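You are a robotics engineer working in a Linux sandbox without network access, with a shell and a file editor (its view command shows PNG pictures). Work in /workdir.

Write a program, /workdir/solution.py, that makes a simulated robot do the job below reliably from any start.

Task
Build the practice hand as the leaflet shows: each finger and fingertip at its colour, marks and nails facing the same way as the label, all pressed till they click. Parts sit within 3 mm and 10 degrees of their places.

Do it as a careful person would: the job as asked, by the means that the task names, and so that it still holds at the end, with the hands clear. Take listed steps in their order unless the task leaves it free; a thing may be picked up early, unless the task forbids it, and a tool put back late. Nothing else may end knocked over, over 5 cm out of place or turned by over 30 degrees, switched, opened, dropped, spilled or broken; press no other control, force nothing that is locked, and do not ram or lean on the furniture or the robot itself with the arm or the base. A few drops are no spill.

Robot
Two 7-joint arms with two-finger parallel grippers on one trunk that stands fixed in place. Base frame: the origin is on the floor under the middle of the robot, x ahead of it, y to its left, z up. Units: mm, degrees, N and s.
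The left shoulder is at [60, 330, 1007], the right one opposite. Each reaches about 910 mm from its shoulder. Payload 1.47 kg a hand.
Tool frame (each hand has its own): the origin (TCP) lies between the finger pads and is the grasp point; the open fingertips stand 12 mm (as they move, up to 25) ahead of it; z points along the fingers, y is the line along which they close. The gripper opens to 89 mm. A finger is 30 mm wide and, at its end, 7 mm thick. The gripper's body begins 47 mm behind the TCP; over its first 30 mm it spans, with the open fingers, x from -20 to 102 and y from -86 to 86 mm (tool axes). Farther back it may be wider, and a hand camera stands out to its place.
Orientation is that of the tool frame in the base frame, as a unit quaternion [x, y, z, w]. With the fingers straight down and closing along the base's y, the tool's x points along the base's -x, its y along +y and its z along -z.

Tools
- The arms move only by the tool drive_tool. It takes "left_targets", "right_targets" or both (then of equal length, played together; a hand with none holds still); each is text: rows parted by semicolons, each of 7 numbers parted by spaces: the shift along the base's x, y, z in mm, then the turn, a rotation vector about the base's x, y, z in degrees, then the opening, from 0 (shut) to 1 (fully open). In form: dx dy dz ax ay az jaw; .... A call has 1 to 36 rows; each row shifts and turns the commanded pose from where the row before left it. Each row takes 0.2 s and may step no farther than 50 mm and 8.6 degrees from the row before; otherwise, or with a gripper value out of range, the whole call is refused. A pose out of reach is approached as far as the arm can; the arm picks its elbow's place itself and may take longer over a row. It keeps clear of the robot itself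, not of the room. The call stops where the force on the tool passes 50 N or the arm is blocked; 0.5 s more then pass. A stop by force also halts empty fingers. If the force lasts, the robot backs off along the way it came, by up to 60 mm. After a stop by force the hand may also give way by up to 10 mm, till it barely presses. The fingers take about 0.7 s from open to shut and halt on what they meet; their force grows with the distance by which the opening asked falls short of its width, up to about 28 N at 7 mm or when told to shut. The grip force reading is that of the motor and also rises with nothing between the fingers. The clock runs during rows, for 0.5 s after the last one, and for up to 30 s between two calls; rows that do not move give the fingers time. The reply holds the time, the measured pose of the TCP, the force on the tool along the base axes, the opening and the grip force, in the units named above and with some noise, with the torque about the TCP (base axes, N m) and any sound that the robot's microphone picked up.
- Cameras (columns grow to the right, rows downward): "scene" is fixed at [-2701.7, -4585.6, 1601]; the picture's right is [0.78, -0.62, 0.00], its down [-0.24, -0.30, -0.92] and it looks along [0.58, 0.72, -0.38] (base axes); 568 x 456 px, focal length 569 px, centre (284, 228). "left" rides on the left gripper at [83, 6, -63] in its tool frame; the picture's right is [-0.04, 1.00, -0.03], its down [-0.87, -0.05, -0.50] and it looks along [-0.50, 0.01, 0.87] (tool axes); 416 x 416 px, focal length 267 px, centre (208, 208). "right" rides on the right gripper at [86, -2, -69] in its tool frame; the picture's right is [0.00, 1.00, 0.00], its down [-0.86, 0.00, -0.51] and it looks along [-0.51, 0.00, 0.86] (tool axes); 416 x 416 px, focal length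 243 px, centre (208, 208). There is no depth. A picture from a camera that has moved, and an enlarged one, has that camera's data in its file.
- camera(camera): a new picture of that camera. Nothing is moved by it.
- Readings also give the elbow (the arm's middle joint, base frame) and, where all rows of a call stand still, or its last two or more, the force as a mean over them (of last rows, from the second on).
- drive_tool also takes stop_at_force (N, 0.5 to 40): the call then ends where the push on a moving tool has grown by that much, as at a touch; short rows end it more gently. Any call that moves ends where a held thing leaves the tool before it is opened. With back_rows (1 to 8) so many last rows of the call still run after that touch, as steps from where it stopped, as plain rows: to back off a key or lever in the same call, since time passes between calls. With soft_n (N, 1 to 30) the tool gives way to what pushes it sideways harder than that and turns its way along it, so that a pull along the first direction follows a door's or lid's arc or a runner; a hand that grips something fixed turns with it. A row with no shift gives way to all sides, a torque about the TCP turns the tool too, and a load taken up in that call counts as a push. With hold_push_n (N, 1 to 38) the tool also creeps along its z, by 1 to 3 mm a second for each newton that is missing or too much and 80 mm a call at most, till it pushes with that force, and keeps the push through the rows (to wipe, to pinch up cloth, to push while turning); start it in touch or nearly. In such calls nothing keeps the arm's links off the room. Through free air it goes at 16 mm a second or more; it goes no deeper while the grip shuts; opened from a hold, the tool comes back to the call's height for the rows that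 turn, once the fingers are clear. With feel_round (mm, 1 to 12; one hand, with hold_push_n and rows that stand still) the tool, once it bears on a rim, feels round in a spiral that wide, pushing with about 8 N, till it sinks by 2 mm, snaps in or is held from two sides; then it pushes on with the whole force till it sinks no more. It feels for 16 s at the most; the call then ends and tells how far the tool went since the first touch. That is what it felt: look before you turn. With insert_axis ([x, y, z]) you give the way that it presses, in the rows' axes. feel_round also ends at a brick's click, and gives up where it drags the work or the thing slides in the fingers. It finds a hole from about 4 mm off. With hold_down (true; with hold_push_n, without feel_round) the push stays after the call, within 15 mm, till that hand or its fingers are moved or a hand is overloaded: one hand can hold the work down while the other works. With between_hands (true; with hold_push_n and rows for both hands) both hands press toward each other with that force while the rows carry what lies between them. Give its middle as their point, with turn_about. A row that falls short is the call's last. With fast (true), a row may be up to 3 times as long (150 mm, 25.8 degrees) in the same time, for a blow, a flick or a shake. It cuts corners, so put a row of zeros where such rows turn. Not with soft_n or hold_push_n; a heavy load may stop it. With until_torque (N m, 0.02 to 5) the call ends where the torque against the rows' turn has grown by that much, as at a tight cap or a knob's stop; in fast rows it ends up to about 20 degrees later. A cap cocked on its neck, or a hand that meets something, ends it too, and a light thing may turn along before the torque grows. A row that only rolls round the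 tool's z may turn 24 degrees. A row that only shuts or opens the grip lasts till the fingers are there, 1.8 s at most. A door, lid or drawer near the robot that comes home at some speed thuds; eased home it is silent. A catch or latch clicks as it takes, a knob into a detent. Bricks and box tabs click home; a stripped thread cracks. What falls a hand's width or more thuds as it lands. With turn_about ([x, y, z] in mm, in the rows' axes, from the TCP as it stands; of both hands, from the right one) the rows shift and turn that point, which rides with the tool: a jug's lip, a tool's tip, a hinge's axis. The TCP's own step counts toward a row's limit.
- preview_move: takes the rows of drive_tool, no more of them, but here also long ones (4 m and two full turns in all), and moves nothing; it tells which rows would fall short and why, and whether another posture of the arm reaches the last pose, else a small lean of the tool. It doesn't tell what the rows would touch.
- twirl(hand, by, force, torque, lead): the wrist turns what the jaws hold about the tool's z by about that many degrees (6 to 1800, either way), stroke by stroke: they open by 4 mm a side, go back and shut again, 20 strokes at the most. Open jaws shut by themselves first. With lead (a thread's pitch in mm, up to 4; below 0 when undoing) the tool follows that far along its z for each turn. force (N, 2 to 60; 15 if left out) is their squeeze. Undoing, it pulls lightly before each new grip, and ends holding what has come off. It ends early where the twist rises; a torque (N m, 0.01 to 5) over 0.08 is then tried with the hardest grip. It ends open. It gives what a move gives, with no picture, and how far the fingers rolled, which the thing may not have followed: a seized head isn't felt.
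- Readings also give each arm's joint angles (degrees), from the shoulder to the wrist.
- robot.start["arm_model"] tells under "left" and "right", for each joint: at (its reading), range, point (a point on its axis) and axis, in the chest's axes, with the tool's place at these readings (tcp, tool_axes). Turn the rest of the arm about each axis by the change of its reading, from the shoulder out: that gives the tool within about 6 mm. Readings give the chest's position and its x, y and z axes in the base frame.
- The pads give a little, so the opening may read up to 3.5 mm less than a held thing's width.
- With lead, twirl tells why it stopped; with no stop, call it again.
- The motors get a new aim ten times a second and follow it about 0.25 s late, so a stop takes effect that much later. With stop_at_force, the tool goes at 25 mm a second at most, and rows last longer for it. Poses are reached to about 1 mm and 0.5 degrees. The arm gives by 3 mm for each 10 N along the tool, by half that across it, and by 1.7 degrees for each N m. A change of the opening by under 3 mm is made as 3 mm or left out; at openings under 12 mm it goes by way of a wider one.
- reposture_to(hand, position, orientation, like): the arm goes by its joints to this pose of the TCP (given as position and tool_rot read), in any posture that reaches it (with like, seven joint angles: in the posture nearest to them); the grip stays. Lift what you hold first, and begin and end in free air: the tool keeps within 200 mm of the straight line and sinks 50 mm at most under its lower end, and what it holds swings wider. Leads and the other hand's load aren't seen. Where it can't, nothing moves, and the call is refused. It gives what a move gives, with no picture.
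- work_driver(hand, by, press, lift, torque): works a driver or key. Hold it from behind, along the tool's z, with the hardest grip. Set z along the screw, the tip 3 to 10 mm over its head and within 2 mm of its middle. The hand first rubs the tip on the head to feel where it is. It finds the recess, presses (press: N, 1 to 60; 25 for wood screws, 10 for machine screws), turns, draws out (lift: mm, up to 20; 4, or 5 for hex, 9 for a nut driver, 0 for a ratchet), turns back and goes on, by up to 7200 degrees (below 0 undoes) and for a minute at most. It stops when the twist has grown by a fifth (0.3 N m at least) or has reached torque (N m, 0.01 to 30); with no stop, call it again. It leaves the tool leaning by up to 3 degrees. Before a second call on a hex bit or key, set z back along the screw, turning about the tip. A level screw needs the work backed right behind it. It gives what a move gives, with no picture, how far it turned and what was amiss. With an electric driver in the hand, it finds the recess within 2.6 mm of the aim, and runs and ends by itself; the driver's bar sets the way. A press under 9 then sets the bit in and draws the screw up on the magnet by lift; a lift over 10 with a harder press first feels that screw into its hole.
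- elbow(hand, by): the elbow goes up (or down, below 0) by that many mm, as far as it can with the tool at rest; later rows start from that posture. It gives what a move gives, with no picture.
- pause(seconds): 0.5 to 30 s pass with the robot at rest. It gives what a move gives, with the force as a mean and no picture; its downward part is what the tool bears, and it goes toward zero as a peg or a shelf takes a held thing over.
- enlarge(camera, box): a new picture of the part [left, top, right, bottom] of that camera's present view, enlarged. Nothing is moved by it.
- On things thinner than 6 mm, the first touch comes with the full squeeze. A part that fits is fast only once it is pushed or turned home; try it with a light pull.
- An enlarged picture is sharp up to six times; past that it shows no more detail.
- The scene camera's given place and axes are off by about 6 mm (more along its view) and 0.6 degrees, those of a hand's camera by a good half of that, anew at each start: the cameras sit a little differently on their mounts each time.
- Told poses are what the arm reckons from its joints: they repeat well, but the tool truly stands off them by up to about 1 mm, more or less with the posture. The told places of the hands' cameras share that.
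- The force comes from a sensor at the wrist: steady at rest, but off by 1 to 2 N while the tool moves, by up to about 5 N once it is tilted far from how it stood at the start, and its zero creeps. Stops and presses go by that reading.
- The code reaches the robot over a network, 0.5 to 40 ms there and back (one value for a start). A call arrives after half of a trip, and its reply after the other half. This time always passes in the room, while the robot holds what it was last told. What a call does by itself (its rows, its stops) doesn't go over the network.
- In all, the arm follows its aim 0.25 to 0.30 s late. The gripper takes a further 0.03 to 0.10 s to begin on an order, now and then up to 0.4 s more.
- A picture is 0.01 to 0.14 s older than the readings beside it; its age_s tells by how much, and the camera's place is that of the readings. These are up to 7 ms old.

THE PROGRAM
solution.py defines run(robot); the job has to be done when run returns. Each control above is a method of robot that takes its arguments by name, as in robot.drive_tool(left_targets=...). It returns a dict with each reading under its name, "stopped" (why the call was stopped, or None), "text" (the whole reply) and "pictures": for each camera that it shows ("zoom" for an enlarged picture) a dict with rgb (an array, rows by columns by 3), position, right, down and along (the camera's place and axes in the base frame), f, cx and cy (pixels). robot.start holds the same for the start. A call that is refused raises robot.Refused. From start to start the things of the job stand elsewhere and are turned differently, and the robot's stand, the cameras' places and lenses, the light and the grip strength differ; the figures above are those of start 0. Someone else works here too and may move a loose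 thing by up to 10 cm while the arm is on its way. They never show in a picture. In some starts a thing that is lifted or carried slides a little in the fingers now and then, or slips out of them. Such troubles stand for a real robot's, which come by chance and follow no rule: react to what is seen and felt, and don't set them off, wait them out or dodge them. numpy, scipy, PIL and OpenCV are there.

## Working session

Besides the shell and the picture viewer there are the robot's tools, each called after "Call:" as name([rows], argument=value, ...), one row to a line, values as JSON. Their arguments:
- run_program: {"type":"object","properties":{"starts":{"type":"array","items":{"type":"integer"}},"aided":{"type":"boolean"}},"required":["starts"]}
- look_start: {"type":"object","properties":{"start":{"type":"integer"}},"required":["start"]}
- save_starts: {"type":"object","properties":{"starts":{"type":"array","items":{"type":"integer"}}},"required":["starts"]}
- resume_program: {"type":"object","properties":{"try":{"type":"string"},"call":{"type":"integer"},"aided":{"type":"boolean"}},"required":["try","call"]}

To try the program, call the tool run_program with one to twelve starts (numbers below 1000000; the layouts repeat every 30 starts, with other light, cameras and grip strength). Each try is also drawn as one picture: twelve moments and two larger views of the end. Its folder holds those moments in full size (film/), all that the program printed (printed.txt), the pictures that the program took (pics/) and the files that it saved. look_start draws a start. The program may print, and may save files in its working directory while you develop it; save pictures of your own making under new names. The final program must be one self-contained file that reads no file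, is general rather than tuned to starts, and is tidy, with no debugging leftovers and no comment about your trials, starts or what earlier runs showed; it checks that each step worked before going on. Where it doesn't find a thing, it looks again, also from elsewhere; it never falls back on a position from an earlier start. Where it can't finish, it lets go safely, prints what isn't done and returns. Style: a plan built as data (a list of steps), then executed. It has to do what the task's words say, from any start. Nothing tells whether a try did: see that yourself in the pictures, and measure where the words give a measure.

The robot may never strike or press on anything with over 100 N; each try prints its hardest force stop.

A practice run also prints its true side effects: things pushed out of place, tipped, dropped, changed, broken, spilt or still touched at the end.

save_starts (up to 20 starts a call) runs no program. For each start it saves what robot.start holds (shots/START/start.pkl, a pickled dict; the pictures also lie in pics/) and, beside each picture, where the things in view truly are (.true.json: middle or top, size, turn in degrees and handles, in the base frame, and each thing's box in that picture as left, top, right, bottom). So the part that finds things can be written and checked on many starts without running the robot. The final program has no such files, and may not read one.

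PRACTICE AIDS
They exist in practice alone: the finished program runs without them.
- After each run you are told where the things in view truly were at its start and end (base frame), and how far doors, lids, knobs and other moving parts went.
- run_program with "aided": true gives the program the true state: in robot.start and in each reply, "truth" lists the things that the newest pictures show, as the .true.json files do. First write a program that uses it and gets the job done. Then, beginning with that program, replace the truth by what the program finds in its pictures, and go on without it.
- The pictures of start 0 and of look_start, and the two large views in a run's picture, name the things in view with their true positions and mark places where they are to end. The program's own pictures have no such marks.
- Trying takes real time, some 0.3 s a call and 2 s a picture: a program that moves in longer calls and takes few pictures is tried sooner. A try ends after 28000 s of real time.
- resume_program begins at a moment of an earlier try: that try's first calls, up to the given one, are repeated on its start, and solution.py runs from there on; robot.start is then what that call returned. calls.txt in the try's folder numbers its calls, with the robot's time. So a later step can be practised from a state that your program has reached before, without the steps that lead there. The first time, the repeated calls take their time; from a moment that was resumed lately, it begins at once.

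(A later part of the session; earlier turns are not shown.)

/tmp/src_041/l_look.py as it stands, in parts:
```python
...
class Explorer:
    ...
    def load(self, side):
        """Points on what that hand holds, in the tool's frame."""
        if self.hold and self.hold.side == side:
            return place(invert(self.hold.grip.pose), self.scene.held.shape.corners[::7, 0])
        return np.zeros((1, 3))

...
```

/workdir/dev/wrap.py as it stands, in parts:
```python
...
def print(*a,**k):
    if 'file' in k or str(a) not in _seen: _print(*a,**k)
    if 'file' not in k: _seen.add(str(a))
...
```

```bash
cd /workdir && cat src/j_plan.py src/k_arms.py
```

```text
# ---------------------------------------------------------------- how to hold a part, and where to change the hold

EYE, SIGHT = (85, 0, -66), np.linspace(0.12, 0.8, 12)[:, None]


@dataclass
class Grip:
    """The tool's pose in a part's frame, the part's width between the pads, and what speaks against this hold."""
    pose: np.ndarray
    width: float
    cost: float = 0


def side_grips(width, span, spins, leans, depths, lows):
    """Holds across a part's axis, which the pads must cover somewhere within the span.

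    The tool is spun about that axis and leans from it. Its pads reach so low, and some depth past the axis."""
    spin, lean, depth, low = lattice(spins, leans, depths, lows).T
    R, reach = turn(lean[:, None] * EY) @ TOOL_DOWN, finger_reach(width)
    pad_end = np.column_stack([15 * abs(R[:, 0, 0]) - depth, 0 * depth, low - 15 * R[:, 2, 0]])
    poses = spun(spin) @ pose(pad_end - reach * R[:, :, 2], R)
    x, _, z = np.moveaxis(place(invert(poses), lattice([0], [0], np.arange(*span))), -1, 0)
    covered = ramp(np.min([15 - abs(x), reach - z, z - reach + 38], 0), -1, 3).sum(1)
    return [Grip(T @ flip, width, 6 / length) for flip in spun([0, 180]) for T, length in zip(poses, covered) if length > 2.5]


def grips_for(part):
    """Holds for the part when it stands, the usual ones for it as it lies now, and further ones for tight places."""
    up, further = bearing(part.pose[2, :3]), []
    if part.kind == 'palm':
        standing = side_grips(29, (84, 112), (0, 180), (0, 8, 16, 25, 35), [20], [88])
        # The palm is carried best with the camera high up and well away from it.
        lying = [replace(grip, cost=grip.cost + 30 * np.clip(0.86 - grip.pose[2, 0], 0, 0.2))
                 for lean, depth in product((45, 52, 60, 75, 90, 105, 120), (3, 7, 11))
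                 for grip in side_grips(56, (0, 26), [90 * np.sign(up)], [lean], [depth], [below_flare(lean, depth)])]
    else:
        length = 17 if part.kind == 'tip' else part.shape.high[2] - 9
        lows = (1.5, 6) if part.kind == 'tip' else (length - 24, length - 11)
        standing = side_grips(17, (0, length), range(0, 360, 15), (0, 10, 20, 32, 44, 56), (15, 7), lows)
        lows = (1.5, length - 8) + ((-1, -3) if part.kind == 'tip' else (length / 2 - 7, length - 18))
        lying = side_grips(17, (0, length), [up], (30, 37, 45, 52, 60), (6.5, 4), lows)
        further = side_grips(17, (0, length), up + np.arange(-18, 19, 9), (30, 37, 45, 52, 60, *range(70, 151, 10)),
                             (6.5, 4), np.arange(-22.5, length - 4, 4))
        whole = (part.shape.high - part.shape.low)[2]
        for lean, depth, aside, sign in product((0, 20, -20, 35, -35), (6, 3), (0, 9, -9), (1, -1)):
            end_to_end = pose((finger_reach(whole) - depth, aside, part.shape.middle[2]), axes(-EX, sign * EY))
            further.append(Grip(spun(up + lean) @ end_to_end, whole, 4 - depth / 5 + abs(aside) / 10))

    def clears_body(grip):
        points = place(invert(grip.pose), part.hull)[:, None]
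        return not np.all((points > BODY[:, 0] - 3) & (points < BODY[:, 1] + 3), -1).any()

    return [list(filter(clears_body, group)) for group in ((standing, [], []) if part.upright else (standing, lying, further))]


def below_flare(lean, depth):
    """How low the pads must reach on the palm's wrist for their upper edge to stay below its flare."""
    lean = np.radians(lean)
    return 27 - 30 * np.sin(lean) - max(0, (4.5 + depth) / np.tan(lean))


def free_spots(scene, room, radius, count=7):
    """Places near the stand that are level within that radius and have the most room around them."""
    grid = zone_grid(1, 0)
    grid[..., 2] = room.relief
    level = (cv2.morphologyEx(room.relief, cv2.MORPH_GRADIENT, disc(1)) < 1) & (scene.inland > 0)
    low = room.relief < scene.table + BOARD_THICKNESS + 1
    level, low = (cv2.distanceTransform(area.astype(np.uint8), cv2.DIST_L2, 3)[::5, ::5] for area in (level & low, low))
    grid, inland = grid[::5, ::5], scene.inland[::5, ::5]
    merit = (np.minimum(low, 70) - norm(grid - scene.things['stand'].middle) / 12 - abs(reach_to(grid) - 560) / 5
             - np.maximum(110 - inland, 0) / 2 - 1000 * ((level < radius) | (inland < 32 + radius)))
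    spots = []
    while len(spots) < count and merit.max() > -500:
        spots.append(grid[np.unravel_index(merit.argmax(), merit.shape)])
        merit[norm(grid - spots[-1]) < 70] = -1000
    return spots


class Route:
    """The cheapest ways for a part from where it is to its home, with stops at which the hold is changed.

    Tool poses cost more for each time that they have been tried."""

    def __init__(self, scene, part, tried=()):
        self.part, self.tried, self.room = part, tried, Room(scene.relief([part]))
        self.kinds, self.stops = map(np.array, zip(('start', part.pose), ('home', part.home), *self.stopovers(scene)))
        self.drop = np.select([self.kinds == 'stand', self.kinds == 'spot'], [10, 3.5])
        standing, lying, further = grips_for(part)
        many = 400 if part.kind == 'finger' else 100
        for_start = self.best(further, 0, 120) if lying else self.best(standing, 0, many)
        self.grips = lying + self.best(standing, 1, many) + for_start
        self.put, self.take = self.costs(self.grips)
        toll = 5 + norm(self.stops[:, :3, 3] - part.home[:3, 3]) / 500 + 12 * (self.kinds == 'palm')
        toll[:2] = 30, 0
        self.rest = np.where(self.kinds == 'home', 0, 1000.0)
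        for _ in range(4):
            self.onward = (self.put + self.rest[:, None, None]).min(0)
            self.rest = np.minimum(self.rest, toll + (self.take + self.onward).min((1, 2), initial=np.inf))

    def stopovers(self, scene):
        """Free spots on the table, and the holes or the peg that keep the part upright, either way round."""
        part, rests = self.part, []
        if not part.upright:
            R = turn(-bearing(part.pose[:3, 2]) * UP) @ part.pose[:3, :3]
            rests.append(axes(EX, R[:, 0]) if part.round else R)
        if part.kind == 'tip':
            rests.append(np.eye(3))
        skin = part.shape.corners[::7, 0]
        for R, spot in product(rests, free_spots(scene, self.room, 42 if part.kind == 'palm' else 18)):
            T = spun(range(0, 360, 30), spot) @ pose(-R @ (0, 0, part.shape.middle[2]), R)
            T = shifted(T, -scene.gap(part, T)[:, None] * UP)
            yield from (('spot', stop) for stop in T[self.room.clearance(T, skin, 9) > -0.5])
        if part.kind == 'palm':
            yield from (('stand', stop) for stop in part.home @ spun((0, 180)))
        if part.kind == 'finger':
            for name, holes in ('rack', RACK_HOLES), ('palm', sorted(set(SOCKETS.values()) - {part.seat})):
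                T = np.array([scene.things[name].pose @ spun(spin, hole) for hole, spin in product(holes, (0, 180))])
                yield from ((name, stop) for stop in T[self.room.above(T[:, None, :3, 3], 11) > -3])

    def best(self, grips, stop, count):
        """So many grips that are cheap at this stop, with the tool turned in as many ways as may be."""
        cost = self.costs(grips, [stop])[1, 0].min(1)
        grips = [grips[k] for k in np.argsort(cost) if cost[k] < np.inf]
        rank = crowding(9.1 * np.reshape([grip.pose[:3, 1:3] for grip in grips], (-1, 6)) + 10.5)
        return [grips[k] for k in np.argsort(np.sort(cost)[:len(rank)] + rank / 2)[:count]]

    def costs(self, grips, stops=slice(None), grace=0):
        """What it costs to put the part down, and to take it up: at each stop, with each grip, by each hand."""
        tools = self.stops[stops, None] @ np.reshape([grip.pose for grip in grips], (-1, 4, 4))
        widths, own = np.reshape([(grip.width, grip.cost) for grip in grips], (-1, 2)).T
        lean = np.degrees(np.arccos(-tools[..., 2, 2].clip(-1, 1)))
        cost = np.full((2, *lean.shape, 2), np.inf)
        for width in set(widths):
            stop, grip = np.nonzero((widths == width) & (lean < 64 + 2 * grace) & (abs(tools[..., 2, 1]) < 0.35))
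            if not len(stop):
                continue
            T, drop, at_home = tools[stop, grip], self.drop[stops][stop], self.kinds[stops][stop] == 'home'
            tight, roomy = (self.room.headroom(T, width, width + 5 - 2 * grace, more) - 0.5 for more in (0, 3))
            base = own[grip] + (lean[stop, grip] / 50)**2 + at_home * lean[stop, grip] / 5
            base += np.maximum(-tight, 0) / 5 + 1.5 * (roomy < np.minimum(tight, 0) - 1)
            sights = point(T, EYE)[:, None] * SIGHT + self.stops[stops][stop, None, :3, 3] * (1 - SIGHT)
            base += 1.5 * (self.room.above(sights, 4) < -12)
            for before in self.tried:
                base += 2.5 * np.exp(-(norm((T - before)[:, :2, 3]) / 30)**2 - 3 * np.square(T - before)[:, :3, :3].sum((1, 2)))
            base = np.where([tight < -drop - grace * (drop > 0), tight < 0], np.inf, base)
            for k, side in enumerate(SIDES):
                arm, above, higher = (posture(side, shifted(T, height * UP)) for height in (0, 22, 60))
                ease = np.minimum(arm.ease(grace), above.ease(grace))
                ease[self.room.arm_headroom(side, T) < -3 * grace] = -1
                strain = 2 * np.exp(-abs(ease) / 20) + np.maximum(-higher.spare, 0) / 3 + wrist_tipping(arm.joints)
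                cost[:, stop, grip, k] = base + np.where(ease < 0, np.inf, strain)
        return cost

    def exists(self):
        return (self.take[0] + self.onward).min(initial=np.inf) < 1000

    def first_grip(self, tools):
        """The hand and the grip to begin with. Of equals, that is best which a tool is nearest to."""
        totals = self.take[0] + self.onward
        for (g, grip), (k, side) in product(enumerate(self.grips), enumerate(SIDES)):
            distance, angle = apart(tools[side], self.stops[0] @ grip.pose)
            totals[g, k] += min(angle / 20, 1.5) if distance < 150 else 1.5
        g, k = np.unravel_index(totals.argmin(), totals.shape)
        return SIDES[k], self.grips[g]

    def next_stop(self, side, grip):
        """The kind and the pose of the stop to go to with this hold, which is never quite as it was planned; or no kind."""
        totals = self.costs([grip], grace=2)[0, :, 0, SIDES.index(side)] + self.rest
        return self.kinds[totals.argmin()] if totals.min() < np.inf else None, self.stops[totals.argmin()]


# ---------------------------------------------------------------- how to push a thing along the table

HIGHEST_PUSH = 16


def free_shifts(scene, thing, longest):
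    """The level shifts that take the thing neither into one that won't give way nor to the table's edge."""
    shifts = heading(np.arange(0.0, 360, 10))[:, None] * np.arange(4, longest + 1, 4)[:, None]
    points = place(thing.pose, thing.shape.corners[::3, 0])
    room = Room(scene.relief([other for other in scene.known() if other.lying] + scene.members(thing)))
    moved = points + shifts[:, :, None]
    free = room.above(moved, 1) > min(room.above(points, 1), 0) - 3
    free &= scene.inland[cells(moved)].min(-1) > min(scene.inland[cells(points)].min(), 45 if thing.round else 25)
    return shifts[np.minimum.accumulate(free, 1)]


def loosening_pushes(scene, part):
    """Things to push and their shifts, roughly those first that leave the part with the most room."""
    neighbours = [thing for thing in scene.known([part])
                  if thing.lying and norm(thing.middle - part.middle) < thing.shape.radius + part.shape.radius]
    pushes, gains = [], []
    for thing in neighbours + [scene.things['rack'] if part.upright and part.round else part]:
        crowd = cv2.GaussianBlur(np.float32(scene.relief([thing]) > scene.table + BOARD_THICKNESS + 3), None, 14)
        points, shifts = place(thing.pose, thing.hull), free_shifts(scene, thing, 20 if thing.flat else 40)
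        for by in shifts[norm(shifts) > 14]:
            pushes.append((thing, by))
            gains.append(np.mean(crowd[cells(points)] - crowd[cells(points + by)]) + RANDOM.normal(0, 0.03))
    return [pushes[k] for k in np.argsort(gains)[::-1]]


@dataclass
class Stroke:
    """A push of a thing by the shut pads of a hand, which go from the start to the end and meet it that high up."""
    thing: Thing
    by: np.ndarray
    side: str
    start: np.ndarray
    end: np.ndarray
    rise: float


def push_stroke(scene, thing, by, crowded, cleared):
    """The lowest stroke that fits the room with and without the thing in it, or None. The bare stand is pushed by its peg."""
    points, way, strokes = place(thing.pose, thing.shape.corners[:, 0]), unit(by), {}
    centre, offsets = (points.mean(0), (0, -0.6, 0.6)) if thing.round else (thing.middle, [0])
    if scene.members(thing) == [scene.things['stand']]:
        points = points[points[:, 2] > scene.things['palm'].home[2, 3]]
        points = np.vstack([points, points - 18 * UP])
    along, across, height = (points - centre).dot(axes(UP, way)).T
    for side, yaw, lean, offset in product(SIDES, range(0, 360, 90), (0, 10, 20, 30, -20, -30, -40), offsets):
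        # The tool leans toward its shoulder, or away from the stand.
        toward = SHOULDER[side] if lean >= 0 else scene.things['stand'].middle
        R = turn(lean * unit(np.cross(centre - toward, UP))) @ turn((bearing(way) + yaw) * UP) @ TOOL_DOWN
        half_length, half_width = (8, 15) if yaw % 180 else (15, 8)
        slope, beside = R[:, 2] @ way / R[2, 2], abs(across - offset * half_width)
        met = (along - (height - height.min()) * slope)[beside < beside.min() + half_width].min()
        touching = centre + axes(UP, way) @ (met - half_length, offset * half_width, height.min()) - finger_reach(0) * R[:, 2]
        path = pose(touching + way * np.linspace(-16, norm(by), 20)[:, None], R)
        if crowded.headroom(path[0], 0, 0, 3) < 2 - HIGHEST_PUSH:
            continue
        rise = 2 - min(cleared.headroom(path, 0, 0, 1).min(), crowded.headroom(path[0], 0, 0, 3),
                       crowded.clearance(path[0], hull_points(BODY, 14), 22), 0)
        path = shifted(path, rise * (UP + way * np.linspace(0, max(slope, 0), 20)[:, None]))
        # Pads whose leading edge passes over a flat thing's rim press it down, and then it sticks.
        rise += thing.flat * 2 * half_length * max(R[:, 2] @ way, 0)
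        if rise < HIGHEST_PUSH and np.min([posture(side, shifted(path, 40 * UP)).ease(), crowded.arm_headroom(side, path)]) > 0:
            cost = rise + (abs(lean) + half_length) / 10 + 3 * abs(offset) + abs(twist(side, path[0])) / 200
            strokes[cost] = Stroke(thing, by, side, path[0], path[-1], rise)
    return strokes[min(strokes)] if strokes else None


def push_strokes(scene, pushes):
    """Strokes for those of these pushes that there is room for."""
    room = cache(lambda *but: Room(scene.relief(but)))
    return filter(None, (push_stroke(scene, thing, by, room(), room(*scene.members(thing))) for thing, by in pushes))


# ---------------------------------------------------------------- driving the arms

MOST_ROWS = 36
DOWNWARD = [0, 0, -1]


class Setback(Exception):
    """Something went otherwise than planned; a new look and a new try may mend it."""


class Lost(Exception):
    """The job cannot go on."""


class Arms:
    """The robot's controls, in terms of poses."""

    def __init__(self, robot):
        self.robot, self.reading = robot, robot.start
        self.jaw = {side: self.opening(side) for side in SIDES}
        self.lens = {side: View(robot.start['pictures'][side]) for side in SIDES}
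        self.mount = {side: invert(self.tool(side)) @ self.lens[side].told for side in SIDES}
        self.correction = dict.fromkeys(SIDES, np.eye(4))
        self.aim = {side: self.tool(side) for side in SIDES}
        self.clicks, self.knocks, self.pushing = 0, 0, False

    def tool(self, side):
        return pose(self.reading[f'{side}_position'], Rotation.from_quat(self.reading[f'{side}_tool_rot']).as_matrix())

    def opening(self, side):
        return self.reading[f'{side}_opening']

    def commanded(self, side):
        """The pose from which the next rows count. The tool comes to rest a little off it."""
        aim, tool = self.aim[side], self.tool(side)
        return halfway(aim, tool) if max(apart(aim, tool)) < 1.3 else tool

    def drive(self, side, poses=(), still=2, **options):
        """Runs through the poses, a row each, and then stands still for some rows. Tells why it stopped, if it did."""
        poses = list(poses)
        poses += [poses[-1] if poses else self.commanded(side)] * still
        while poses:
            track = np.array([self.commanded(side)] + poses)
            turns = rotvec(track[1:, :3, :3] @ track[:-1, :3, :3].swapaxes(1, 2))
            rows = np.column_stack([np.diff(track[:, :3, 3], axis=0), turns])
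            parts = np.maximum(norm(rows[:, :3]) / 49, norm(turns) / 8.5).astype(int) + 1
            if parts.max() > 3:
                return 'off its way'
            count = np.searchsorted(parts.cumsum(), MOST_ROWS, 'right')
            rows = np.repeat((rows / parts[:, None])[:count], parts[:count], 0)
            text = ';'.join(' '.join(f'{value:.3f}' for value in (*row, self.jaw[side] / FULL_OPENING)) for row in rows)
            self.reading = self.robot.drive_tool(**{f'{side}_targets': text}, **options)
            self.aim[side], self.pushing = track[count], 'hold_push_n' in options
            self.clicks += any('heard' in line and 'snap' in line for line in self.reading['text'].splitlines())
            self.knocks += any(word in str(self.reading['stopped']) for word in ('its limit', 'blocked'))
            if self.reading['stopped'] or 'out of reach' in self.reading['text']:
                return self.reading['stopped'] or 'out of reach'
            del poses[:count]

    def bear_down(self, side, force, soft):
        """Pushes down with that force, giving way to any sideways push that is more than soft."""
        self.drive(side, still=13, hold_push_n=force, soft_n=soft, insert_axis=DOWNWARD)

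    def slide(self, side, goal, step, **options):
        return self.drive(side, glide(side, self.tool(side), goal, step), **options)

    def shift(self, side, by, step, **options):
        return self.slide(side, shifted(self.tool(side), by), step, **options)

    def set_jaw(self, side, opening):
        # A push lasts beyond its call, and would throw the hand down as the pads let go.
        if self.pushing:
            self.bear_down(side, 3, soft=2)
        self.jaw[side] = min(opening, FULL_OPENING)
        self.drive(side, still=3)
        return self.opening(side)

    def joints(self, side):
        return np.array(self.reading[f'{side}_joint angles'])

    def wound_up(self, side):
        """Whether the arm is far from its usual posture, or where it may flip into another one."""
        joints, usual = self.joints(side), posture(side, self.tool(side)).joints[0]
        return abs(usual - joints).max() > 45 or wrist_tipping(joints) or joints[3] < STRAIGHT_ELBOW

    def reposture(self, side, T, joints):
        """Takes the arm by its joints to that pose and posture. Tells whether it went."""
        with suppress(self.robot.Refused):
            self.reading = self.robot.reposture_to(hand=side, position=T[:3, 3].tolist(), like=joints.tolist(),
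                                                   orientation=Rotation.from_matrix(T[:3, :3]).as_quat().tolist())
            return not self.reading['stopped']
        return False

    def aimed(self, side, target, distance, azimuth, tilt, yaw):
        """The tool's pose from which its camera has the target in the open part of its picture."""
        sight = heading(azimuth) * np.sin(np.radians(tilt)) - UP * np.cos(np.radians(tilt))
        R = axes(sight, heading(yaw)) @ axes(self.mount[side][:3, :3] @ (0, -0.21, 1), EX).T
        return pose(target - sight * distance - R @ self.mount[side][:3, 3], R)

    def picture(self, side, points=None):
        """A view from that hand's camera, enlarged to these points if any are given."""
        lens = self.lens[side]
        lens.camera = self.tool(side) @ self.mount[side] @ self.correction[side]
        at = np.array([(0, 0), lens.size]) if points is None else np.clip(lens.project(points), 0, lens.size)
        half = int(np.clip(np.ptp(at, axis=0).max(), lens.size[0] / 6, lens.size[0]) / 2)
        middle = np.clip((at.min(0) + at.max(0)) / 2, half, lens.size - half).astype(int)
        reply = self.robot.enlarge(camera=side, box=np.append(middle - half, middle + half).tolist())
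        picture = reply['pictures']['zoom']
        return View(picture, side, camera_pose(picture) @ invert(self.mount[side]), self.opening(side), self.correction[side])
```

```bash
cd /workdir && cat src/l_look.py; cat dev/wrap.py; cat dev/res.py; cat dev/mk.sh
```

```text
# ---------------------------------------------------------------- getting about and looking

MOST_KNOCKS = 3
# The usual height of a table, to aim the first looks at. They measure the true one.
ROUGH_TABLE = 760
PARKED = {side: pose((330, 420 * np.sign(SHOULDER[side][1]), 1120), TOOL_DOWN) for side in SIDES}
# Views over all that the arms reach: x and y looked at, distance, bearing and tilt of the look, yaw of the tool.
LOOKOUTS = {'left': [(660, 40, 440, -45, 18, 45), (620, 200, 440, -100, 12, -95),
                     (680, 330, 450, 60, 20, 0), (660, 400, 440, 0, 10, 70)],
            'right': [(660, -300, 350, 60, 18, 0), (680, -130, 350, -60, 18, 75),
                      (660, -20, 350, 45, 18, -60), (640, -220, 350, 0, 5, -30)]}


@dataclass
class Hold:
    """A part in a hand, how far it may have slid across its axis, and how often it has failed to go in."""
    side: str
    grip: Grip
    slack: float = 1
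    misses: int = 0


def around(centre, radius):
    return centre + radius * unit(lattice(*[(-1, 0, 1)] * 3))


class Explorer:
    """Moves one arm at a time clear of everything, and keeps the scene up to date."""

    def __init__(self, robot):
        self.arms = Arms(robot)
        self.scene = self.hold = self.busy = self.goal = None
        self.white = {}

    def survey(self):
        """Looks over the table with both cameras, corrects their seats, and maps what is there."""
        arms, views = self.arms, []
        for side in SIDES:
            arms.jaw[side] = FULL_OPENING
            arms.shift(side, (PARKED[side] - arms.tool(side))[2, 3] * UP, 40)
            arms.reposture(side, PARKED[side], posture(side, PARKED[side]).joints[0])
            arms.slide(side, PARKED[side], 40)
        for side in SIDES:
            own = []
            for x, y, *look in LOOKOUTS[side]:
                arms.slide(side, within_reach(side, arms.aimed(side, np.array([x, y, ROUGH_TABLE]), *look)), 40)
                own.append(arms.picture(side))
            arms.slide(side, PARKED[side], 40)
            self.white[side] = table_colour(own, ROUGH_TABLE)
            views += [classified(view, self.white[side], ROUGH_TABLE) for view in own]
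        arms.correction, table = calibrate(views, ROUGH_TABLE)
        self.scene = Scene(table)
        self.scene.take_in(views)

    def load(self, side):
        """Points on what that hand holds, in the tool's frame."""
        if self.hold and self.hold.side == side:
            return place(invert(self.hold.grip.pose), self.scene.held.shape.corners[::7, 0])
        return np.zeros((1, 3))

    def bulk(self, side, opening=None):
        """The openings between which the hand moves if it is to take on that one, and its load."""
        now = self.arms.opening(side)
        return sorted([now, now if opening is None else opening]), self.load(side)

    def past_edge(self, tools):
        """How far a held part would be, at each of these poses, beyond where the table catches it if it slips."""
        return bool(self.hold) * np.maximum(40 - self.scene.inland[cells(tools[:, :3, 3])], 0)

    def travel(self, side, goal, opening=None, room=None):
        """Takes the tool over everything to that pose, once the other arm is out of the way. The pads move only up there."""
        arms, room = self.arms, room or Room(self.scene.relief())
        if self.busy == OTHER[side]:
            self.travel(self.busy, PARKED[self.busy], room=room)
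        self.busy = side
        self.goal = goal = within_reach(side, goal)
        if np.any(np.greater(apart(arms.tool(side), goal), (90, 15))):
            self.unwind(room)
        start, (openings, load) = arms.tool(side), self.bulk(side, opening)
        way, stopped = [start], None
        if norm((goal - start)[:2, 3]) > 10 or apart(start, goal)[1] > 10 or np.ptp(openings) > 3:
            stops = [start, goal], [start, drawn_in(side, start), drawn_in(side, goal), goal]
            ways = [room.way(side, poses, openings, load) for poses in stops]
            way = max(ways, key=lambda way: min(posture(side, way).ease().min(), -3))
        over_start, over_goal = (shifted(end, (over - end)[2, 3] * UP) for end, over in ((start, way[0]), (goal, way[-1])))
        if over_start[2, 3] > start[2, 3] + 2:
            stopped = arms.slide(side, over_start, 20, still=0)
        if not stopped:
            if np.ptp(openings) > 3:
                arms.set_jaw(side, opening)
            across = [T for A, B in zip([way[0], *way], way) for T in glide(side, A, B, 30)]
            stopped = arms.drive(side, [*across, way[-1], *glide(side, over_goal, goal, 10)])
        if arms.knocks > MOST_KNOCKS:
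            raise Lost('the arm keeps meeting things that the cameras did not show')
        self.check_hold()
        if stopped or max(apart(arms.tool(side), goal)) > 12:
            raise Setback(f'the {side} arm did not get there ({stopped})')

    def unwind(self, room):
        """Where the busy arm is wound up: takes it into its usual posture, by the first of some ways that is clear."""
        arms, side = self.arms, self.busy
        if not arms.wound_up(side):
            return
        if (lack := 30 - room.spare(side, arms.tool(side)[None], *self.bulk(side))[0]) > 5:
            arms.shift(side, lack * UP, 15)
        share, joints = np.linspace(0, 1, 25)[1:, None], arms.joints(side)
        raised = shifted(drawn_in(side, arms.tool(side)), lattice([0], [0], (0, 80, 160, 260)))
        ways = [joints + share * (end - joints) + np.sin(np.pi * share) * bow * np.eye(7)[1]
                for bow, end in product((0, -15, 15, -30, 30), posture(side, within_reach(side, raised)).joints)]
        merits = [np.minimum(room.spare(side, tools, *self.bulk(side)), 20) - self.past_edge(tools) / 10
                  for tools in (tool_poses(side, way) for way in ways)]
        way = ways[np.sum(merits, 1).argmax()]
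        legs = np.array([leg[-1] for leg in np.array_split(way, abs(way[-1] - joints).max() // 50 + 1)])
        for T, leg in zip(tool_poses(side, legs), legs):
            if not arms.reposture(side, T, leg):
                break

    def check_hold(self):
        if self.hold and self.arms.opening(self.hold.side) < self.hold.grip.width - 6:
            raise Setback(f'the {self.scene.held.name} is no longer in the grip')

    def look(self, side, points):
        view = classified(self.arms.picture(side, points), self.white[side], self.scene.table)
        if self.hold:
            view.load = [replace(self.scene.held, pose=view.tool @ invert(self.hold.grip.pose))]
        return view

    def look_around(self, centre, radius, count, tilt=27):
        """Views of a place from several sides."""
        side = min(SIDES, key=lambda side: norm(centre - SHOULDER[side]) - 60 * (side == self.busy))
        if self.hold:
            side = self.hold.side
        azimuth, yaw, distance = lattice(range(0, 360, 20), range(0, 360, 20), (280, 360, 440)).T
        tools, room = self.arms.aimed(side, centre, distance[:, None], azimuth, tilt, yaw), Room(self.scene.relief())
        eyes = point(tools, self.arms.mount[side][:3, 3])
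        sights = eyes[:, None] + (centre - eyes)[:, None] * np.linspace(0, 0.6, 25)[:, None]
        clear = np.min([posture(side, tools).ease(), room.headroom(tools, FULL_OPENING, FULL_OPENING, 11) - 25,
                        room.arm_headroom(side, tools), room.clearance(tools, self.load(side), 14) - 20], 0)
        if clear.max() < -15:
            raise Setback('there is no room to look there')
        cost = 10 * np.maximum(-np.minimum(clear, room.above(sights, 14)), 0) + np.where(clear < -15, np.inf, 0)
        cost += 5 * self.past_edge(tools)
        cost, views = cost + norm(lean_and_yaw(tools)[0]) + distance / 3 + RANDOM.uniform(0, 8, len(tools)), []
        for _ in range(count):
            k = np.argmin(cost + abs(twist(side, tools) - twist(side, self.arms.tool(side))) / 5)
            self.travel(side, tools[k], None if self.hold else FULL_OPENING, room)
            views.append(self.look(side, around(centre, radius)))
            cost += 2 * np.maximum(100 - abs((azimuth - azimuth[k] + 180) % 360 - 180), 0)
        return views

    def review(self, centre):
        """Looks afresh at all that lies around a point."""
        scene, views = self.scene, self.look_around(centre, 170, 4)
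        for thing in scene.known():
            if (thing.flat or not thing.fitted) and norm((thing.middle - centre)[:2]) < (170 if thing.flat else 90):
                scene.locate(scene.whole(thing), views, thing.middle)
        for view in views:
            scene.carve(view)

    def look_for(self, thing, centre):
        spot = np.append(centre[:2], self.scene.table)
        return self.scene.locate(thing, self.look_around(spot, 110 + thing.shape.radius, 3), spot)

    def hunt(self, thing, centre):
        """Looks for a thing around a point, once more after a look at its neighbours, and then all over the table."""
        scene, centre = self.scene, np.append(centre[:2], self.scene.table)
        spots = zone_grid(150, scene.table).reshape(-1, 3)
        spots = sorted(spots[scene.at_hand(spots)], key=lambda spot: norm(spot - centre))
        for count, spot in enumerate([centre, centre, *spots]):
            with suppress(Setback):
                if count == 1:
                    self.review(centre)
                if self.look_for(thing, spot):
                    return
        raise Lost(f'the {thing.name} is nowhere to be seen')

    def find_parts(self):
        """Finds the big things that the survey missed, and then the small parts from close by."""
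        scene = self.scene
        rack = scene.things['rack']
        for thing in rack, scene.things['stand'], scene.things['palm']:
            if thing.pose is None:
                self.hunt(thing, np.append(ZONE.mean(0), scene.table))
        views = [view for x in (-105, 105) for view in self.look_around(point(rack.pose, (x, 0, 0)), 155, 3)]
        parts = [thing for thing in scene.things.values() if thing.round]
        for part in parts + parts:
            scene.find(part, views)
        scene.confirm(rack, views)
        for part in parts:
            if part.pose is None:
                with suppress(Lost):
                    self.hunt(part, rack.middle)


# ================= DEV WRAPPER
import pickle, time, traceback, os, resource
_print=print; _seen=set()
def print(*a,**k):
    if 'file' in k or str(a) not in _seen: _print(*a,**k)
    if 'file' not in k: _seen.add(str(a))
np.set_printoptions(precision=1,suppress=True,linewidth=200)
Arms.force=lambda s,side: np.array(s.reading[side+'_wrist_force'])
_L=open('log.txt','w'); _TR=open('trace.txt','w'); _B=[None]; _N=[0,0]
def log(*a): print('%5.0f c%d'%(_B[0].arms.reading['t'],_N[1]),*a,file=_L,flush=True)
def _p(T): return 'None' if T is None else '%s z%s yaw%.0f'%(T[:3,3],(T[:3,2]*100).round().astype(int),bearing(T[:3,0]))
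def _d(A,B): D=invert(A)@B; return 'd%s r%s'%(D[:3,3],rotvec(D[:3,:3]))
def _wrap(cls,name,after=None,before=None):
    f=getattr(cls,name)
    def g(self,*a,**k):
        b=before(self,*a,**k) if before else None
        r=f(self,*a,**k)
        if after: after(self,r,b,*a,**k)
        return r
    g.__name__=name; setattr(cls,name,g)
class _Count:
    def __init__(s,r): s.r=r; s.start=r.start; s.Refused=r.Refused
    def __getattr__(s,n):
        def g(**k):
            try: r=getattr(s.r,n)(**k)
            except s.Refused as e: log('   REFUSED',n,str(e)[:200],np.round(k.get('like',0))); raise
            _N[1]+=1
            h=[l for l in r['text'].splitlines() if 'heard' in l or 'reach' in l]
            if h: log('   !',str(h)[:200])
            if n in('drive_tool','reposture_to'):
                sd='left' if 'left_targets' in k or k.get('hand')=='left' else 'right'
                print(_N[1],n[:5],sd,r[sd+'_position'],np.round(r[sd+'_joint angles']).astype(int),r[sd+'_wrist_force'],r[sd+'_opening'],file=_TR,flush=True)
            if n=='reposture_to' and _N[1]>8: log('   REPOSTURE',np.round(k['like']).astype(int),'got',np.round(r[sd+'_joint angles']).astype(int),r[sd+'_position'],r['stopped'] or '')
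            if n=='enlarge': _T.clear(); _T.update({t['name']:t for t in (r.get('truth') or []) if isinstance(t,dict) and 'name' in t})
            if n=='drive_tool' and r['stopped'] and k.get('stop_at_force')!=3.5: log('   STOP',k.get('stop_at_force'),r['stopped'][:150])
            return r
        return g
_T={}
_TN={'rack':'pink parts board','stand':'practice hand stand','palm':'plastic palm','red finger':'plastic thumb','yellow finger':'plastic index finger','teal finger':'plastic long finger','purple finger':'plastic ring finger','pink finger':'plastic little finger',**{c+' tip':c+' fingertip' for c in COLOURS}}
def _err(th,T):
    t=_T.get(_TN.get(th.name))
    try: return '' if t is None or T is None or th.kind=='stand' else 'err%s'%(point(T,th.shape.middle)-t['centre']).round().astype(int)
    except Exception: return ''
def _init(self,r,b,robot): _B[0]=self; self.arms.robot=_Count(robot)
_wrap(Explorer,'__init__',_init)
def _state():
    B=_B[0]; S=B.scene
    return dict(table=S.table,things={n:(t.pose,t.fitted) for n,t in S.things.items()},held=S.held and S.held.name,hold=B.hold and (B.hold.side,B.hold.grip.pose,B.hold.grip.width),
        clutter=S.clutter.astype(np.int16),litter=cv2.imencode('.png',S.litter.astype(np.uint8))[1],inland=(S.inland[0,0],S.inland[100,0],S.inland[0,100]),white=B.white,correction=B.arms.correction,mount=B.arms.mount,busy=B.busy,call=_N[1],jaw=B.arms.jaw,
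        lens={s:(v.f,v.centre) for s,v in B.arms.lens.items()})
def _pic(self,v,b,*a):
    _N[0]+=1; v.n=_N[0]
    d=dict(side=v.side,tool=v.tool,opening=v.opening,pic=dict(rgb=v.rgb,f=v.f,cx=v.centre[0]+.5,cy=v.centre[1]+.5,position=v.told[:3,3],along=v.told[:3,2],right=v.told[:3,0]))
    d['truth']=dict(_T)
    if _B[0].scene: d['state']=_state()
    pickle.dump(d,open('v%03d.pkl'%v.n,'wb'))
_wrap(Arms,'picture',_pic)
_wrap(Scene,'accept',lambda s,r,b,th,T,q,l: log('  see v%d'%_N[0],th.name,'%.2f'%q,'' if r else 'REJECTED',_d(b,T) if b is not None and T is not None else _p(T),_err(th,T)),lambda s,th,T,q,l: th.pose)
_wrap(Scene,'settle',lambda s,r,b,th,T,*a,**k: th is s.held and log('  inhand v%d %.2f'%(_N[0],r[1]),_d(T,r[0]),_err(th,r[0])))
_wrap(Scene,'refine',lambda s,r,b,base,v: log('  refine',base.name,_d(b,base.pose)),lambda s,base,v: base.pose)
def _lean(T): return 'lean %.0f'%norm(lean_and_yaw(T)[0])
_wrap(Route,'first_grip',lambda s,r,b,*a: log(' grip',r[0],'w%.0f'%r[1].width,_lean(s.stops[0]@r[1].pose),'twist %.0f'%twist(r[0],s.stops[0]@r[1].pose),'padend',point(r[1].pose,25*UP),'total %.1f'%(s.take[0]+s.onward).min()))
_wrap(Route,'next_stop',lambda s,r,b,side,g,*a: log(' next',r[0],_p(r[1]),_lean(r[1]@g.pose),'twist %.0f'%twist(side,r[1]@g.pose),'cam','low' if (r[1]@g.pose)[2,0]<0 else 'high'))
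_wrap(Builder,'feel_down',lambda s,r,b,side,T,**k: log('  feel',None if r is None else round(r,1),k,'off',(s.arms.tool(side)-T)[:3,3],'F',s.arms.force(side)))
_wrap(Arms,'set_jaw',lambda s,r,b,side,o: log('  jaw %.0f -> %.1f'%(o,r),'F',s.force(side)))
_wrap(Arms,'drive',lambda s,r,b,side,*a,**k: ('hold_push_n' in k or r and 'stop_at_force' not in k) and log('  push',k.get('hold_push_n'),r or '','moved',(s.tool(side)-b)[:3,3],'%.1fdeg'%apart(b,s.tool(side))[1],'F',s.force(side),'op',s.opening(side)),lambda s,side,*a,**k: s.tool(side))
_wrap(Explorer,'hunt',None,lambda s,th,c: log(' HUNT',th.name,c))
_wrap(Builder,'fit_part',lambda s,r,b,n: log('DONE',n),lambda s,n: (log('PART',n),pickle.dump(_state(),open('s_%s.pkl'%n.replace(' ','_'),'wb'))))
_wrap(Builder,'push',lambda s,r,b,k: log(' PUSHED',k.thing.name,k.by,r))
_wrap(Setback,'__init__',lambda s,r,b,m: log('SETBACK',m))
_co=Builder.carry_out
def _co2(s,*a):
    try: return _co(s,*a)
    except Lost: raise
    except Exception: print(traceback.format_exc()[-900:]); raise
Builder.carry_out=_co2
_run=run
def run(robot):
    t=time.time()
    try: _run(robot)
    except Exception: print(traceback.format_exc()[-900:])
    print('real %.0fs cpu %.0fs %.0fMB'%(time.time()-t,time.process_time(),resource.getrusage(0).ru_maxrss/1e3))
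def restore(robot,f):
    st=pickle.load(open(f,'rb')); st=st.get('state',st)
    B=Builder.__new__(Builder); A=B.arms=Arms.__new__(Arms); _B[0]=B; _N[1]=st['call']; _N[0]=500
    A.robot,A.reading=_Count(robot),robot.start; A.jaw=dict(st['jaw']); A.mount=st['mount']; A.correction=st['correction']; A.clicks=0; A.pushing=False; B.tried=[]; B.goal=None
    A.lens={s:View(dict(rgb=np.zeros((416,416,3)),f=f,cx=c[0]+.5,cy=c[1]+.5,position=[0,0,0],along=[0,0,1],right=[1,0,0])) for s,(f,c) in st['lens'].items()}
    if 'left_position' not in A.reading: A.reading=A.robot.pause(seconds=.5)
    A.aim={s:A.tool(s) for s in SIDES}; B.stand_drawn_by=np.zeros(3)
    S=B.scene=Scene(st['table'])
    for n,(T,f) in st['things'].items(): S.things[n].pose,S.things[n].fitted=T,f
    S.held=st['held'] and S.things[st['held']]; S.clutter=st['clutter'].astype(np.float32)
    a,b,c=st['inland']; g=lattice(*map(range,(ZONE[1]-ZONE[0]).astype(int))).reshape(*(ZONE[1]-ZONE[0]).astype(int),2)
    S.inland=(a+g[...,0]*(b-a)/100+g[...,1]*(c-a)/100).astype(np.float32)
    B.hold=st['hold'] and Hold(st['hold'][0],Grip(*st['hold'][1:])); B.white=st['white']; B.busy=st['busy']
    return B
#!/bin/bash
cd /workdir; cat src/*.py dev/wrap.py "$@" > solution.py; python3 -m pyflakes solution.py 2>/dev/null | head; python3 -c "import ast;ast.parse(open('/workdir/solution.py').read())"
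```

```bash
cd /workdir && for s in 20 21 29 22; do echo == $s; ls runs/041_start$s | head -20; uniq -c runs/041_start$s/printed.txt | cut -c1-250 | head -20; wc -l runs/041_start$s/calls.txt; done; cat dev/pv.py
```

```text
== 20
calls.txt
film
film.png
pics
printed.txt
solution.py
      1 purple tip: the left arm did not get there (stopped in row 29 (left hand): the arm was blocked (forearm on something outside); the commanded pose is now the measured one)
      1 purple tip: the purple finger has moved
      1 All steps are done.
501 runs/041_start20/calls.txt
== 21
calls.txt
film
film.png
pics
printed.txt
solution.py
      1 palm: it would not go in
      1 palm: the stand is not where it was
      1 palm: the palm is no longer in the grip
     29 palm: there was no room to take it
      1 Stopped: the palm would not go home. Not done: fit part palm, fit part teal finger, fit part yellow finger, fit part red finger, fit part pink finger, fit part purple finger, fit part teal tip, fit part yellow tip, fit part red tip, fit part 
1208 runs/041_start21/calls.txt
== 29
calls.txt
film
film.png
pics
printed.txt
solution.py
      1 All steps are done.
512 runs/041_start29/calls.txt
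== 22
calls.txt
film
film.png
pics
printed.txt
solution.py
      1 palm: there was no room to take it
     35 pink finger: the right arm did not get there (None)
      1 Stopped: the pink finger would not go home. Not done: fit part pink finger, fit part purple finger, fit part teal tip, fit part yellow tip, fit part red tip, fit part pink tip, fit part purple tip, put stand back, inspect
553 runs/041_start22/calls.txt
import sys,glob,cv2,numpy as np,json,os
r,a,b=sys.argv[1],int(sys.argv[2]),int(sys.argv[3]); size=int(sys.argv[4]) if len(sys.argv)>4 else 320
out=sys.argv[5] if len(sys.argv)>5 else 'm'
fs=sorted((int(os.path.basename(f).split('_')[0]),f) for f in glob.glob(f'/workdir/runs/{r}/pics/*_zoom.png'))
ims=[]
for n,f in fs:
    if a<=n<=b:
        im=cv2.resize(cv2.imread(f),(size,size),interpolation=cv2.INTER_AREA); cv2.putText(im,str(n),(4,18),0,.6,(0,255,255),2); ims.append(im)
c=min(1664//size,len(ims)); ims+=[0*ims[0]]*(-len(ims)%c)
cv2.imwrite(f'/workdir/pics/{out}.png',np.vstack([np.hstack(ims[k:k+c]) for k in range(0,len(ims),c)]))
```

Call:
look_start(start=21)

```text
t: 0.0
left_position: [483.3, 115.1, 1026.6]
left_tool_rot: [0.0, 1.0, 0.0, 0.0]
left_wrist_force: [0.0, 0.0, 0.0]
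left_torque: [0.0, 0.0, 0.0]
left_opening: 88.8
left_grasp_force: 0.1
left_joint angles: [22.6, -0.8, 4.3, 107.9, 0.1, 72.8, -153.2]
left_elbow: [103.2, 307.9, 1300.9]
right_position: [410.6, -213.3, 1089.3]
right_tool_rot: [0.0, 1.0, 0.0, 0.0]
right_wrist_force: [0.0, 0.0, 0.0]
right_torque: [0.0, 0.0, 0.0]
right_opening: 88.8
right_grasp_force: 0.1
right_joint angles: [89.9, -39.8, -49.2, 115.8, -29.0, 92.4, -133.0]
right_elbow: [99.0, -490.9, 1254.1]
chest position: [0.2, 0.1, 1007.0]
chest axes: [[1.0, -0.0001, 0.0], [0.0001, 1.0, 0.0], [0.0, 0.0, 1.0]]
pictures: runs/046_start21/pics/000_scene.png, runs/046_start21/pics/000_right.png, runs/046_start21/pics/000_left.png
```

```bash
cd /workdir && export OMP_NUM_THREADS=1; cd runs/041_start21; paste <(grep enlarge calls.txt|cut -d' ' -f1) <(ls pics|grep zoom.png|cut -d_ -f1|sort -n) | head -50 | tr '\n\t' ' :'; echo; sed -n 45,135p calls.txt | cut -c1-170
```

```text
8:010 10:013 12:015 14:018 17:022 19:024 21:027 23:029 26:033 28:035 30:038 32:040 34:043 36:045 38:048 40:050 42:053 45:057 47:059 49:062 51:064 57:071 61:076 63:078 69:086 77:095 83:102 90:110 92:112 94:114 96:117 98:119 100:121 102:124 108:130 112:135 114:137 126:150 128:152 131:156 137:162 144:170 146:172 148:174 150:176 152:179 154:181 156:183 158:185 160:187 
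45 150.6 s enlarge
46 154.9 s drive_tool
47 154.9 s enlarge
48 159.6 s drive_tool
49 159.6 s enlarge
50 167.4 s drive_tool
51 167.4 s enlarge
52 169.6 s drive_tool
53 171.0 s drive_tool
54 176.0 s drive_tool
55 176.9 s drive_tool
56 178.5 s drive_tool
57 178.5 s enlarge
58 180.6 s drive_tool
59 182.2 s drive_tool
60 187.3 s drive_tool
61 187.4 s enlarge
62 189.2 s drive_tool
63 189.2 s enlarge
64 191.3 s drive_tool
65 194.0 s drive_tool
66 197.1 s drive_tool
67 215.3 s drive_tool
68 218.5 s drive_tool
69 218.5 s enlarge
70 221.3 s drive_tool
71 223.0 s drive_tool
72 224.2 s drive_tool
73 225.8 s reposture_to
74 227.3 s reposture_to
75 228.8 s reposture_to
76 232.6 s drive_tool
77 232.7 s enlarge
78 234.1 s drive_tool
79 235.6 s reposture_to
80 237.1 s reposture_to
81 238.6 s reposture_to
82 242.3 s drive_tool
83 242.4 s enlarge
84 246.0 s drive_tool
85 247.4 s drive_tool
86 249.2 s drive_tool
87 251.0 s drive_tool
88 252.5 s drive_tool
89 256.5 s drive_tool
90 256.5 s enlarge
91 260.7 s drive_tool
92 260.7 s enlarge
93 267.3 s drive_tool
94 267.3 s enlarge
95 271.4 s drive_tool
96 271.4 s enlarge
97 276.1 s drive_tool
98 276.1 s enlarge
99 280.8 s drive_tool
100 280.8 s enlarge
101 287.4 s drive_tool
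102 287.4 s enlarge
103 289.7 s drive_tool
104 291.0 s drive_tool
105 296.2 s drive_tool
106 297.2 s drive_tool
107 298.7 s drive_tool
108 298.7 s enlarge
109 300.8 s drive_tool
110 302.4 s drive_tool
111 307.6 s drive_tool
112 307.6 s enlarge
113 309.5 s drive_tool
114 309.5 s enlarge
115 311.4 s drive_tool
116 313.9 s drive_tool
117 317.1 s drive_tool
118 320.3 s drive_tool
119 321.9 s drive_tool
120 323.8 s drive_tool
121 326.3 s reposture_to
122 327.8 s reposture_to
123 330.1 s reposture_to
124 331.5 s drive_tool
125 335.0 s drive_tool
126 335.1 s enlarge
127 338.8 s drive_tool
128 338.8 s enlarge
129 340.7 s drive_tool
130 343.7 s drive_tool
131 343.7 s enlarge
132 345.2 s drive_tool
133 346.6 s drive_tool
134 351.8 s drive_tool
135 352.7 s drive_tool
```

View /workdir/runs/046_start21/pics/000_right.png

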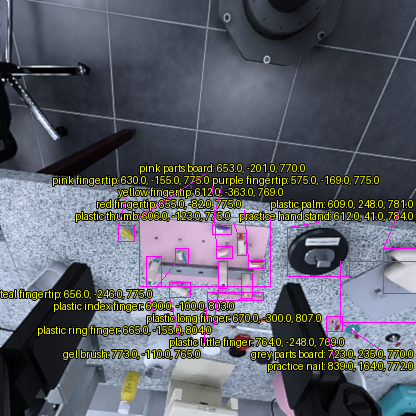

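```bash
cd /workdir && export OMP_NUM_THREADS=1; python3 dev/pv.py 041_start21 64 176 330
```

```text
(no output)
```

View /workdir/pics/m.png

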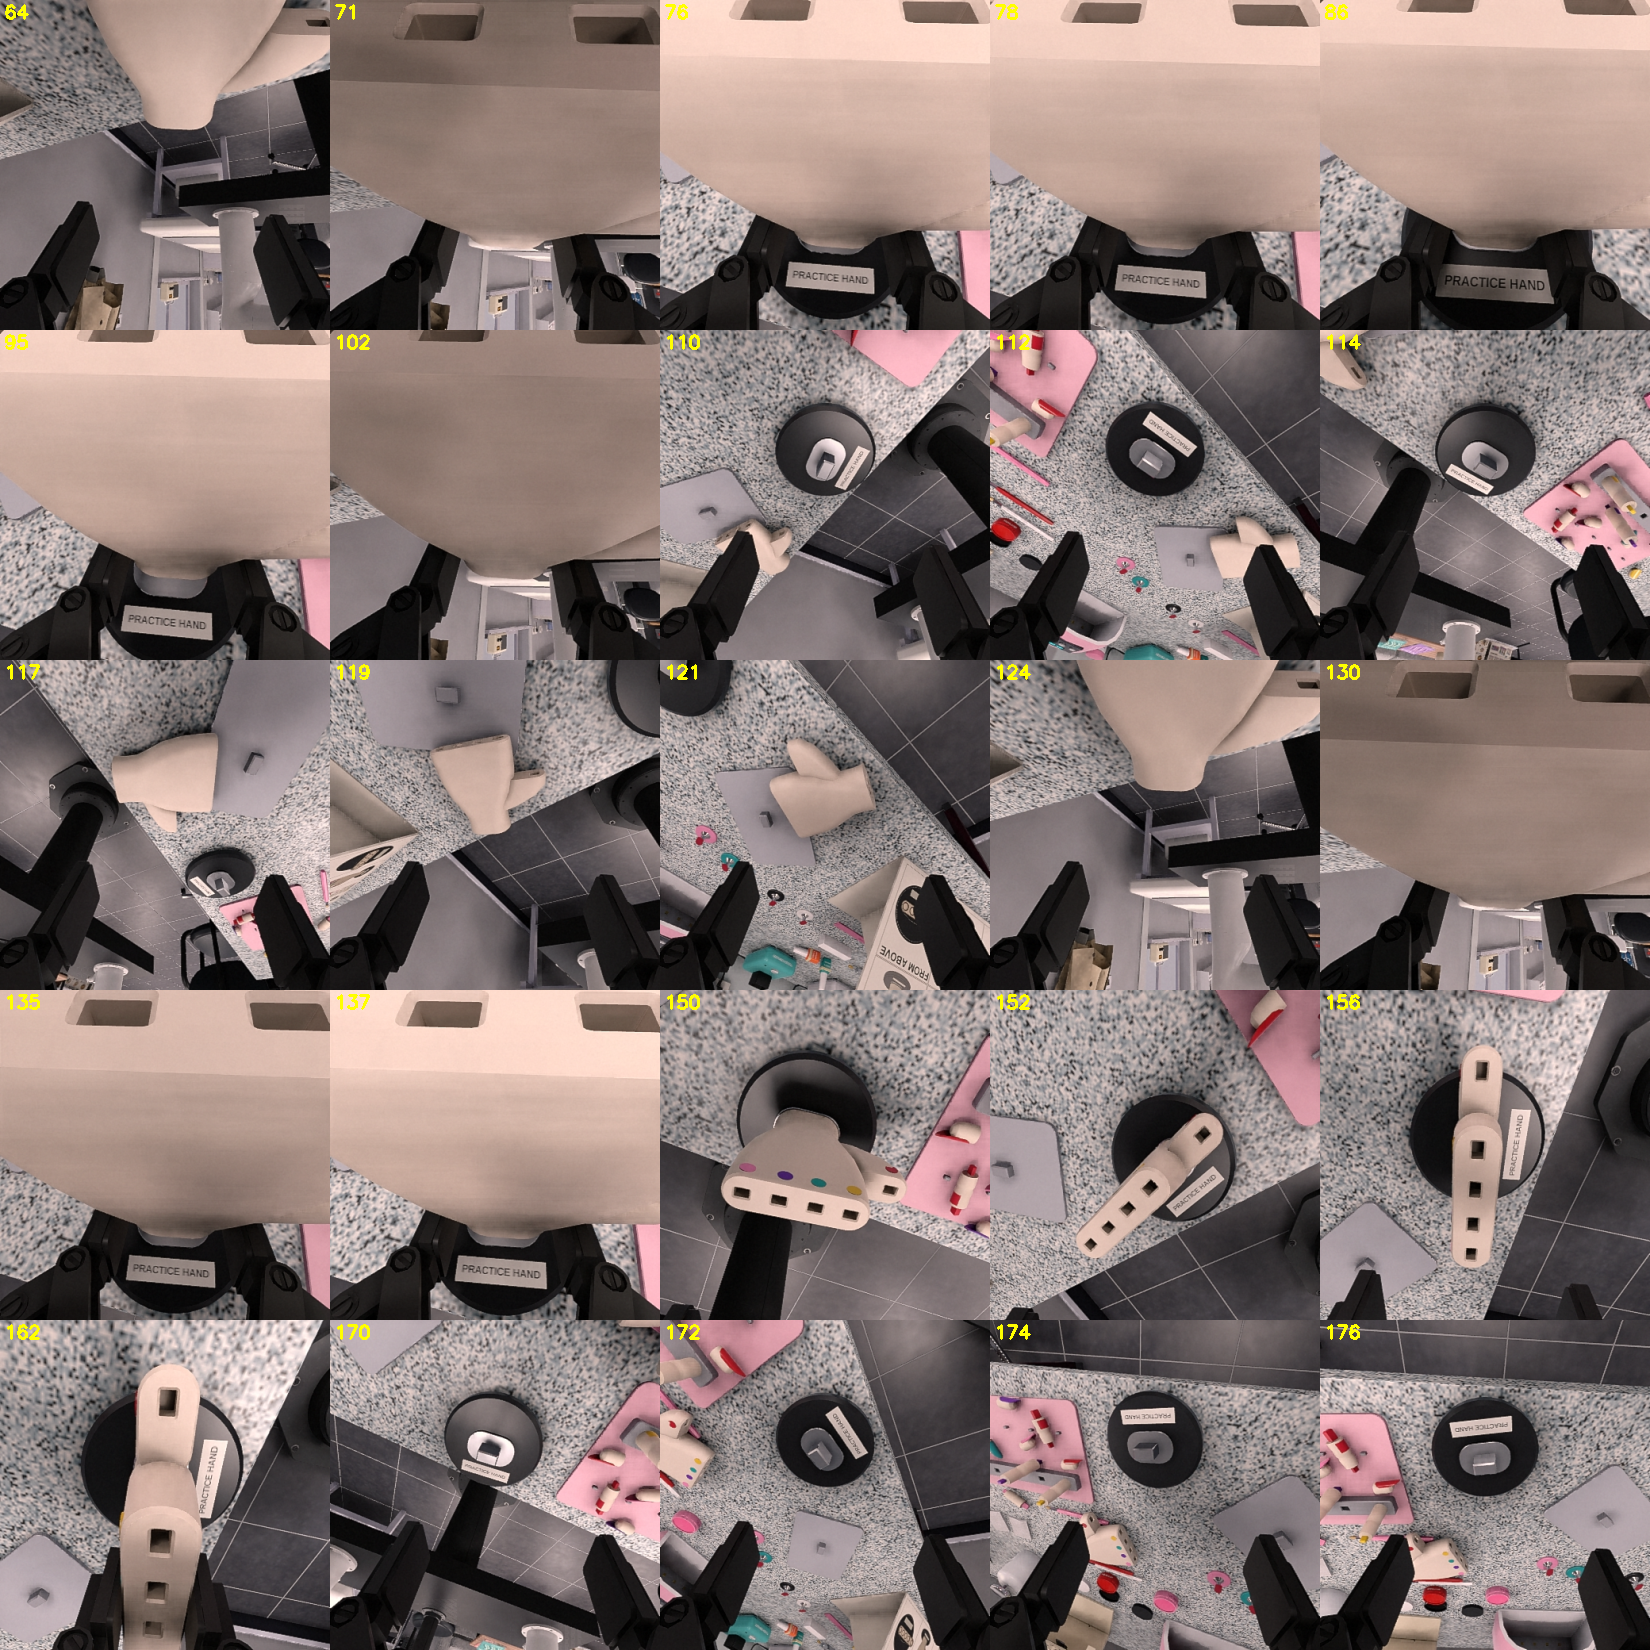

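```bash
cd /workdir && export OMP_NUM_THREADS=1; sed -n 135,146p runs/041_start21/calls.txt; python3 dev/pv.py 041_start21 179 260 276; python3 - <<E
import json
for n in (156,162,170):
    j=json.load(open(f'/workdir/runs/041_start21/pics/{n}_zoom.json')); print({k:j[k] for k in j if k in('position','along','right')})
E
```

```text
135 352.7 s drive_tool
136 354.3 s drive_tool
137 354.3 s enlarge
138 356.3 s drive_tool
139 357.9 s drive_tool
140 361.3 s drive_tool
141 363.1 s drive_tool
142 364.9 s drive_tool
143 367.1 s drive_tool
144 367.1 s enlarge
145 372.8 s drive_tool
146 372.8 s enlarge
{'position': [620.6, -44.7, 1055.4], 'right': [-0.9839, -0.1612, -0.0772], 'along': [-0.0252, 0.5533, -0.8326]}
{'position': [620.5, -45.0, 965.9], 'right': [-0.9823, -0.1692, -0.0805], 'along': [-0.0286, 0.56, -0.828]}
{'position': [734.0, 41.5, 1009.7], 'right': [0.3605, -0.9151, -0.1808], 'along': [-0.6112, -0.0852, -0.7869]}
```

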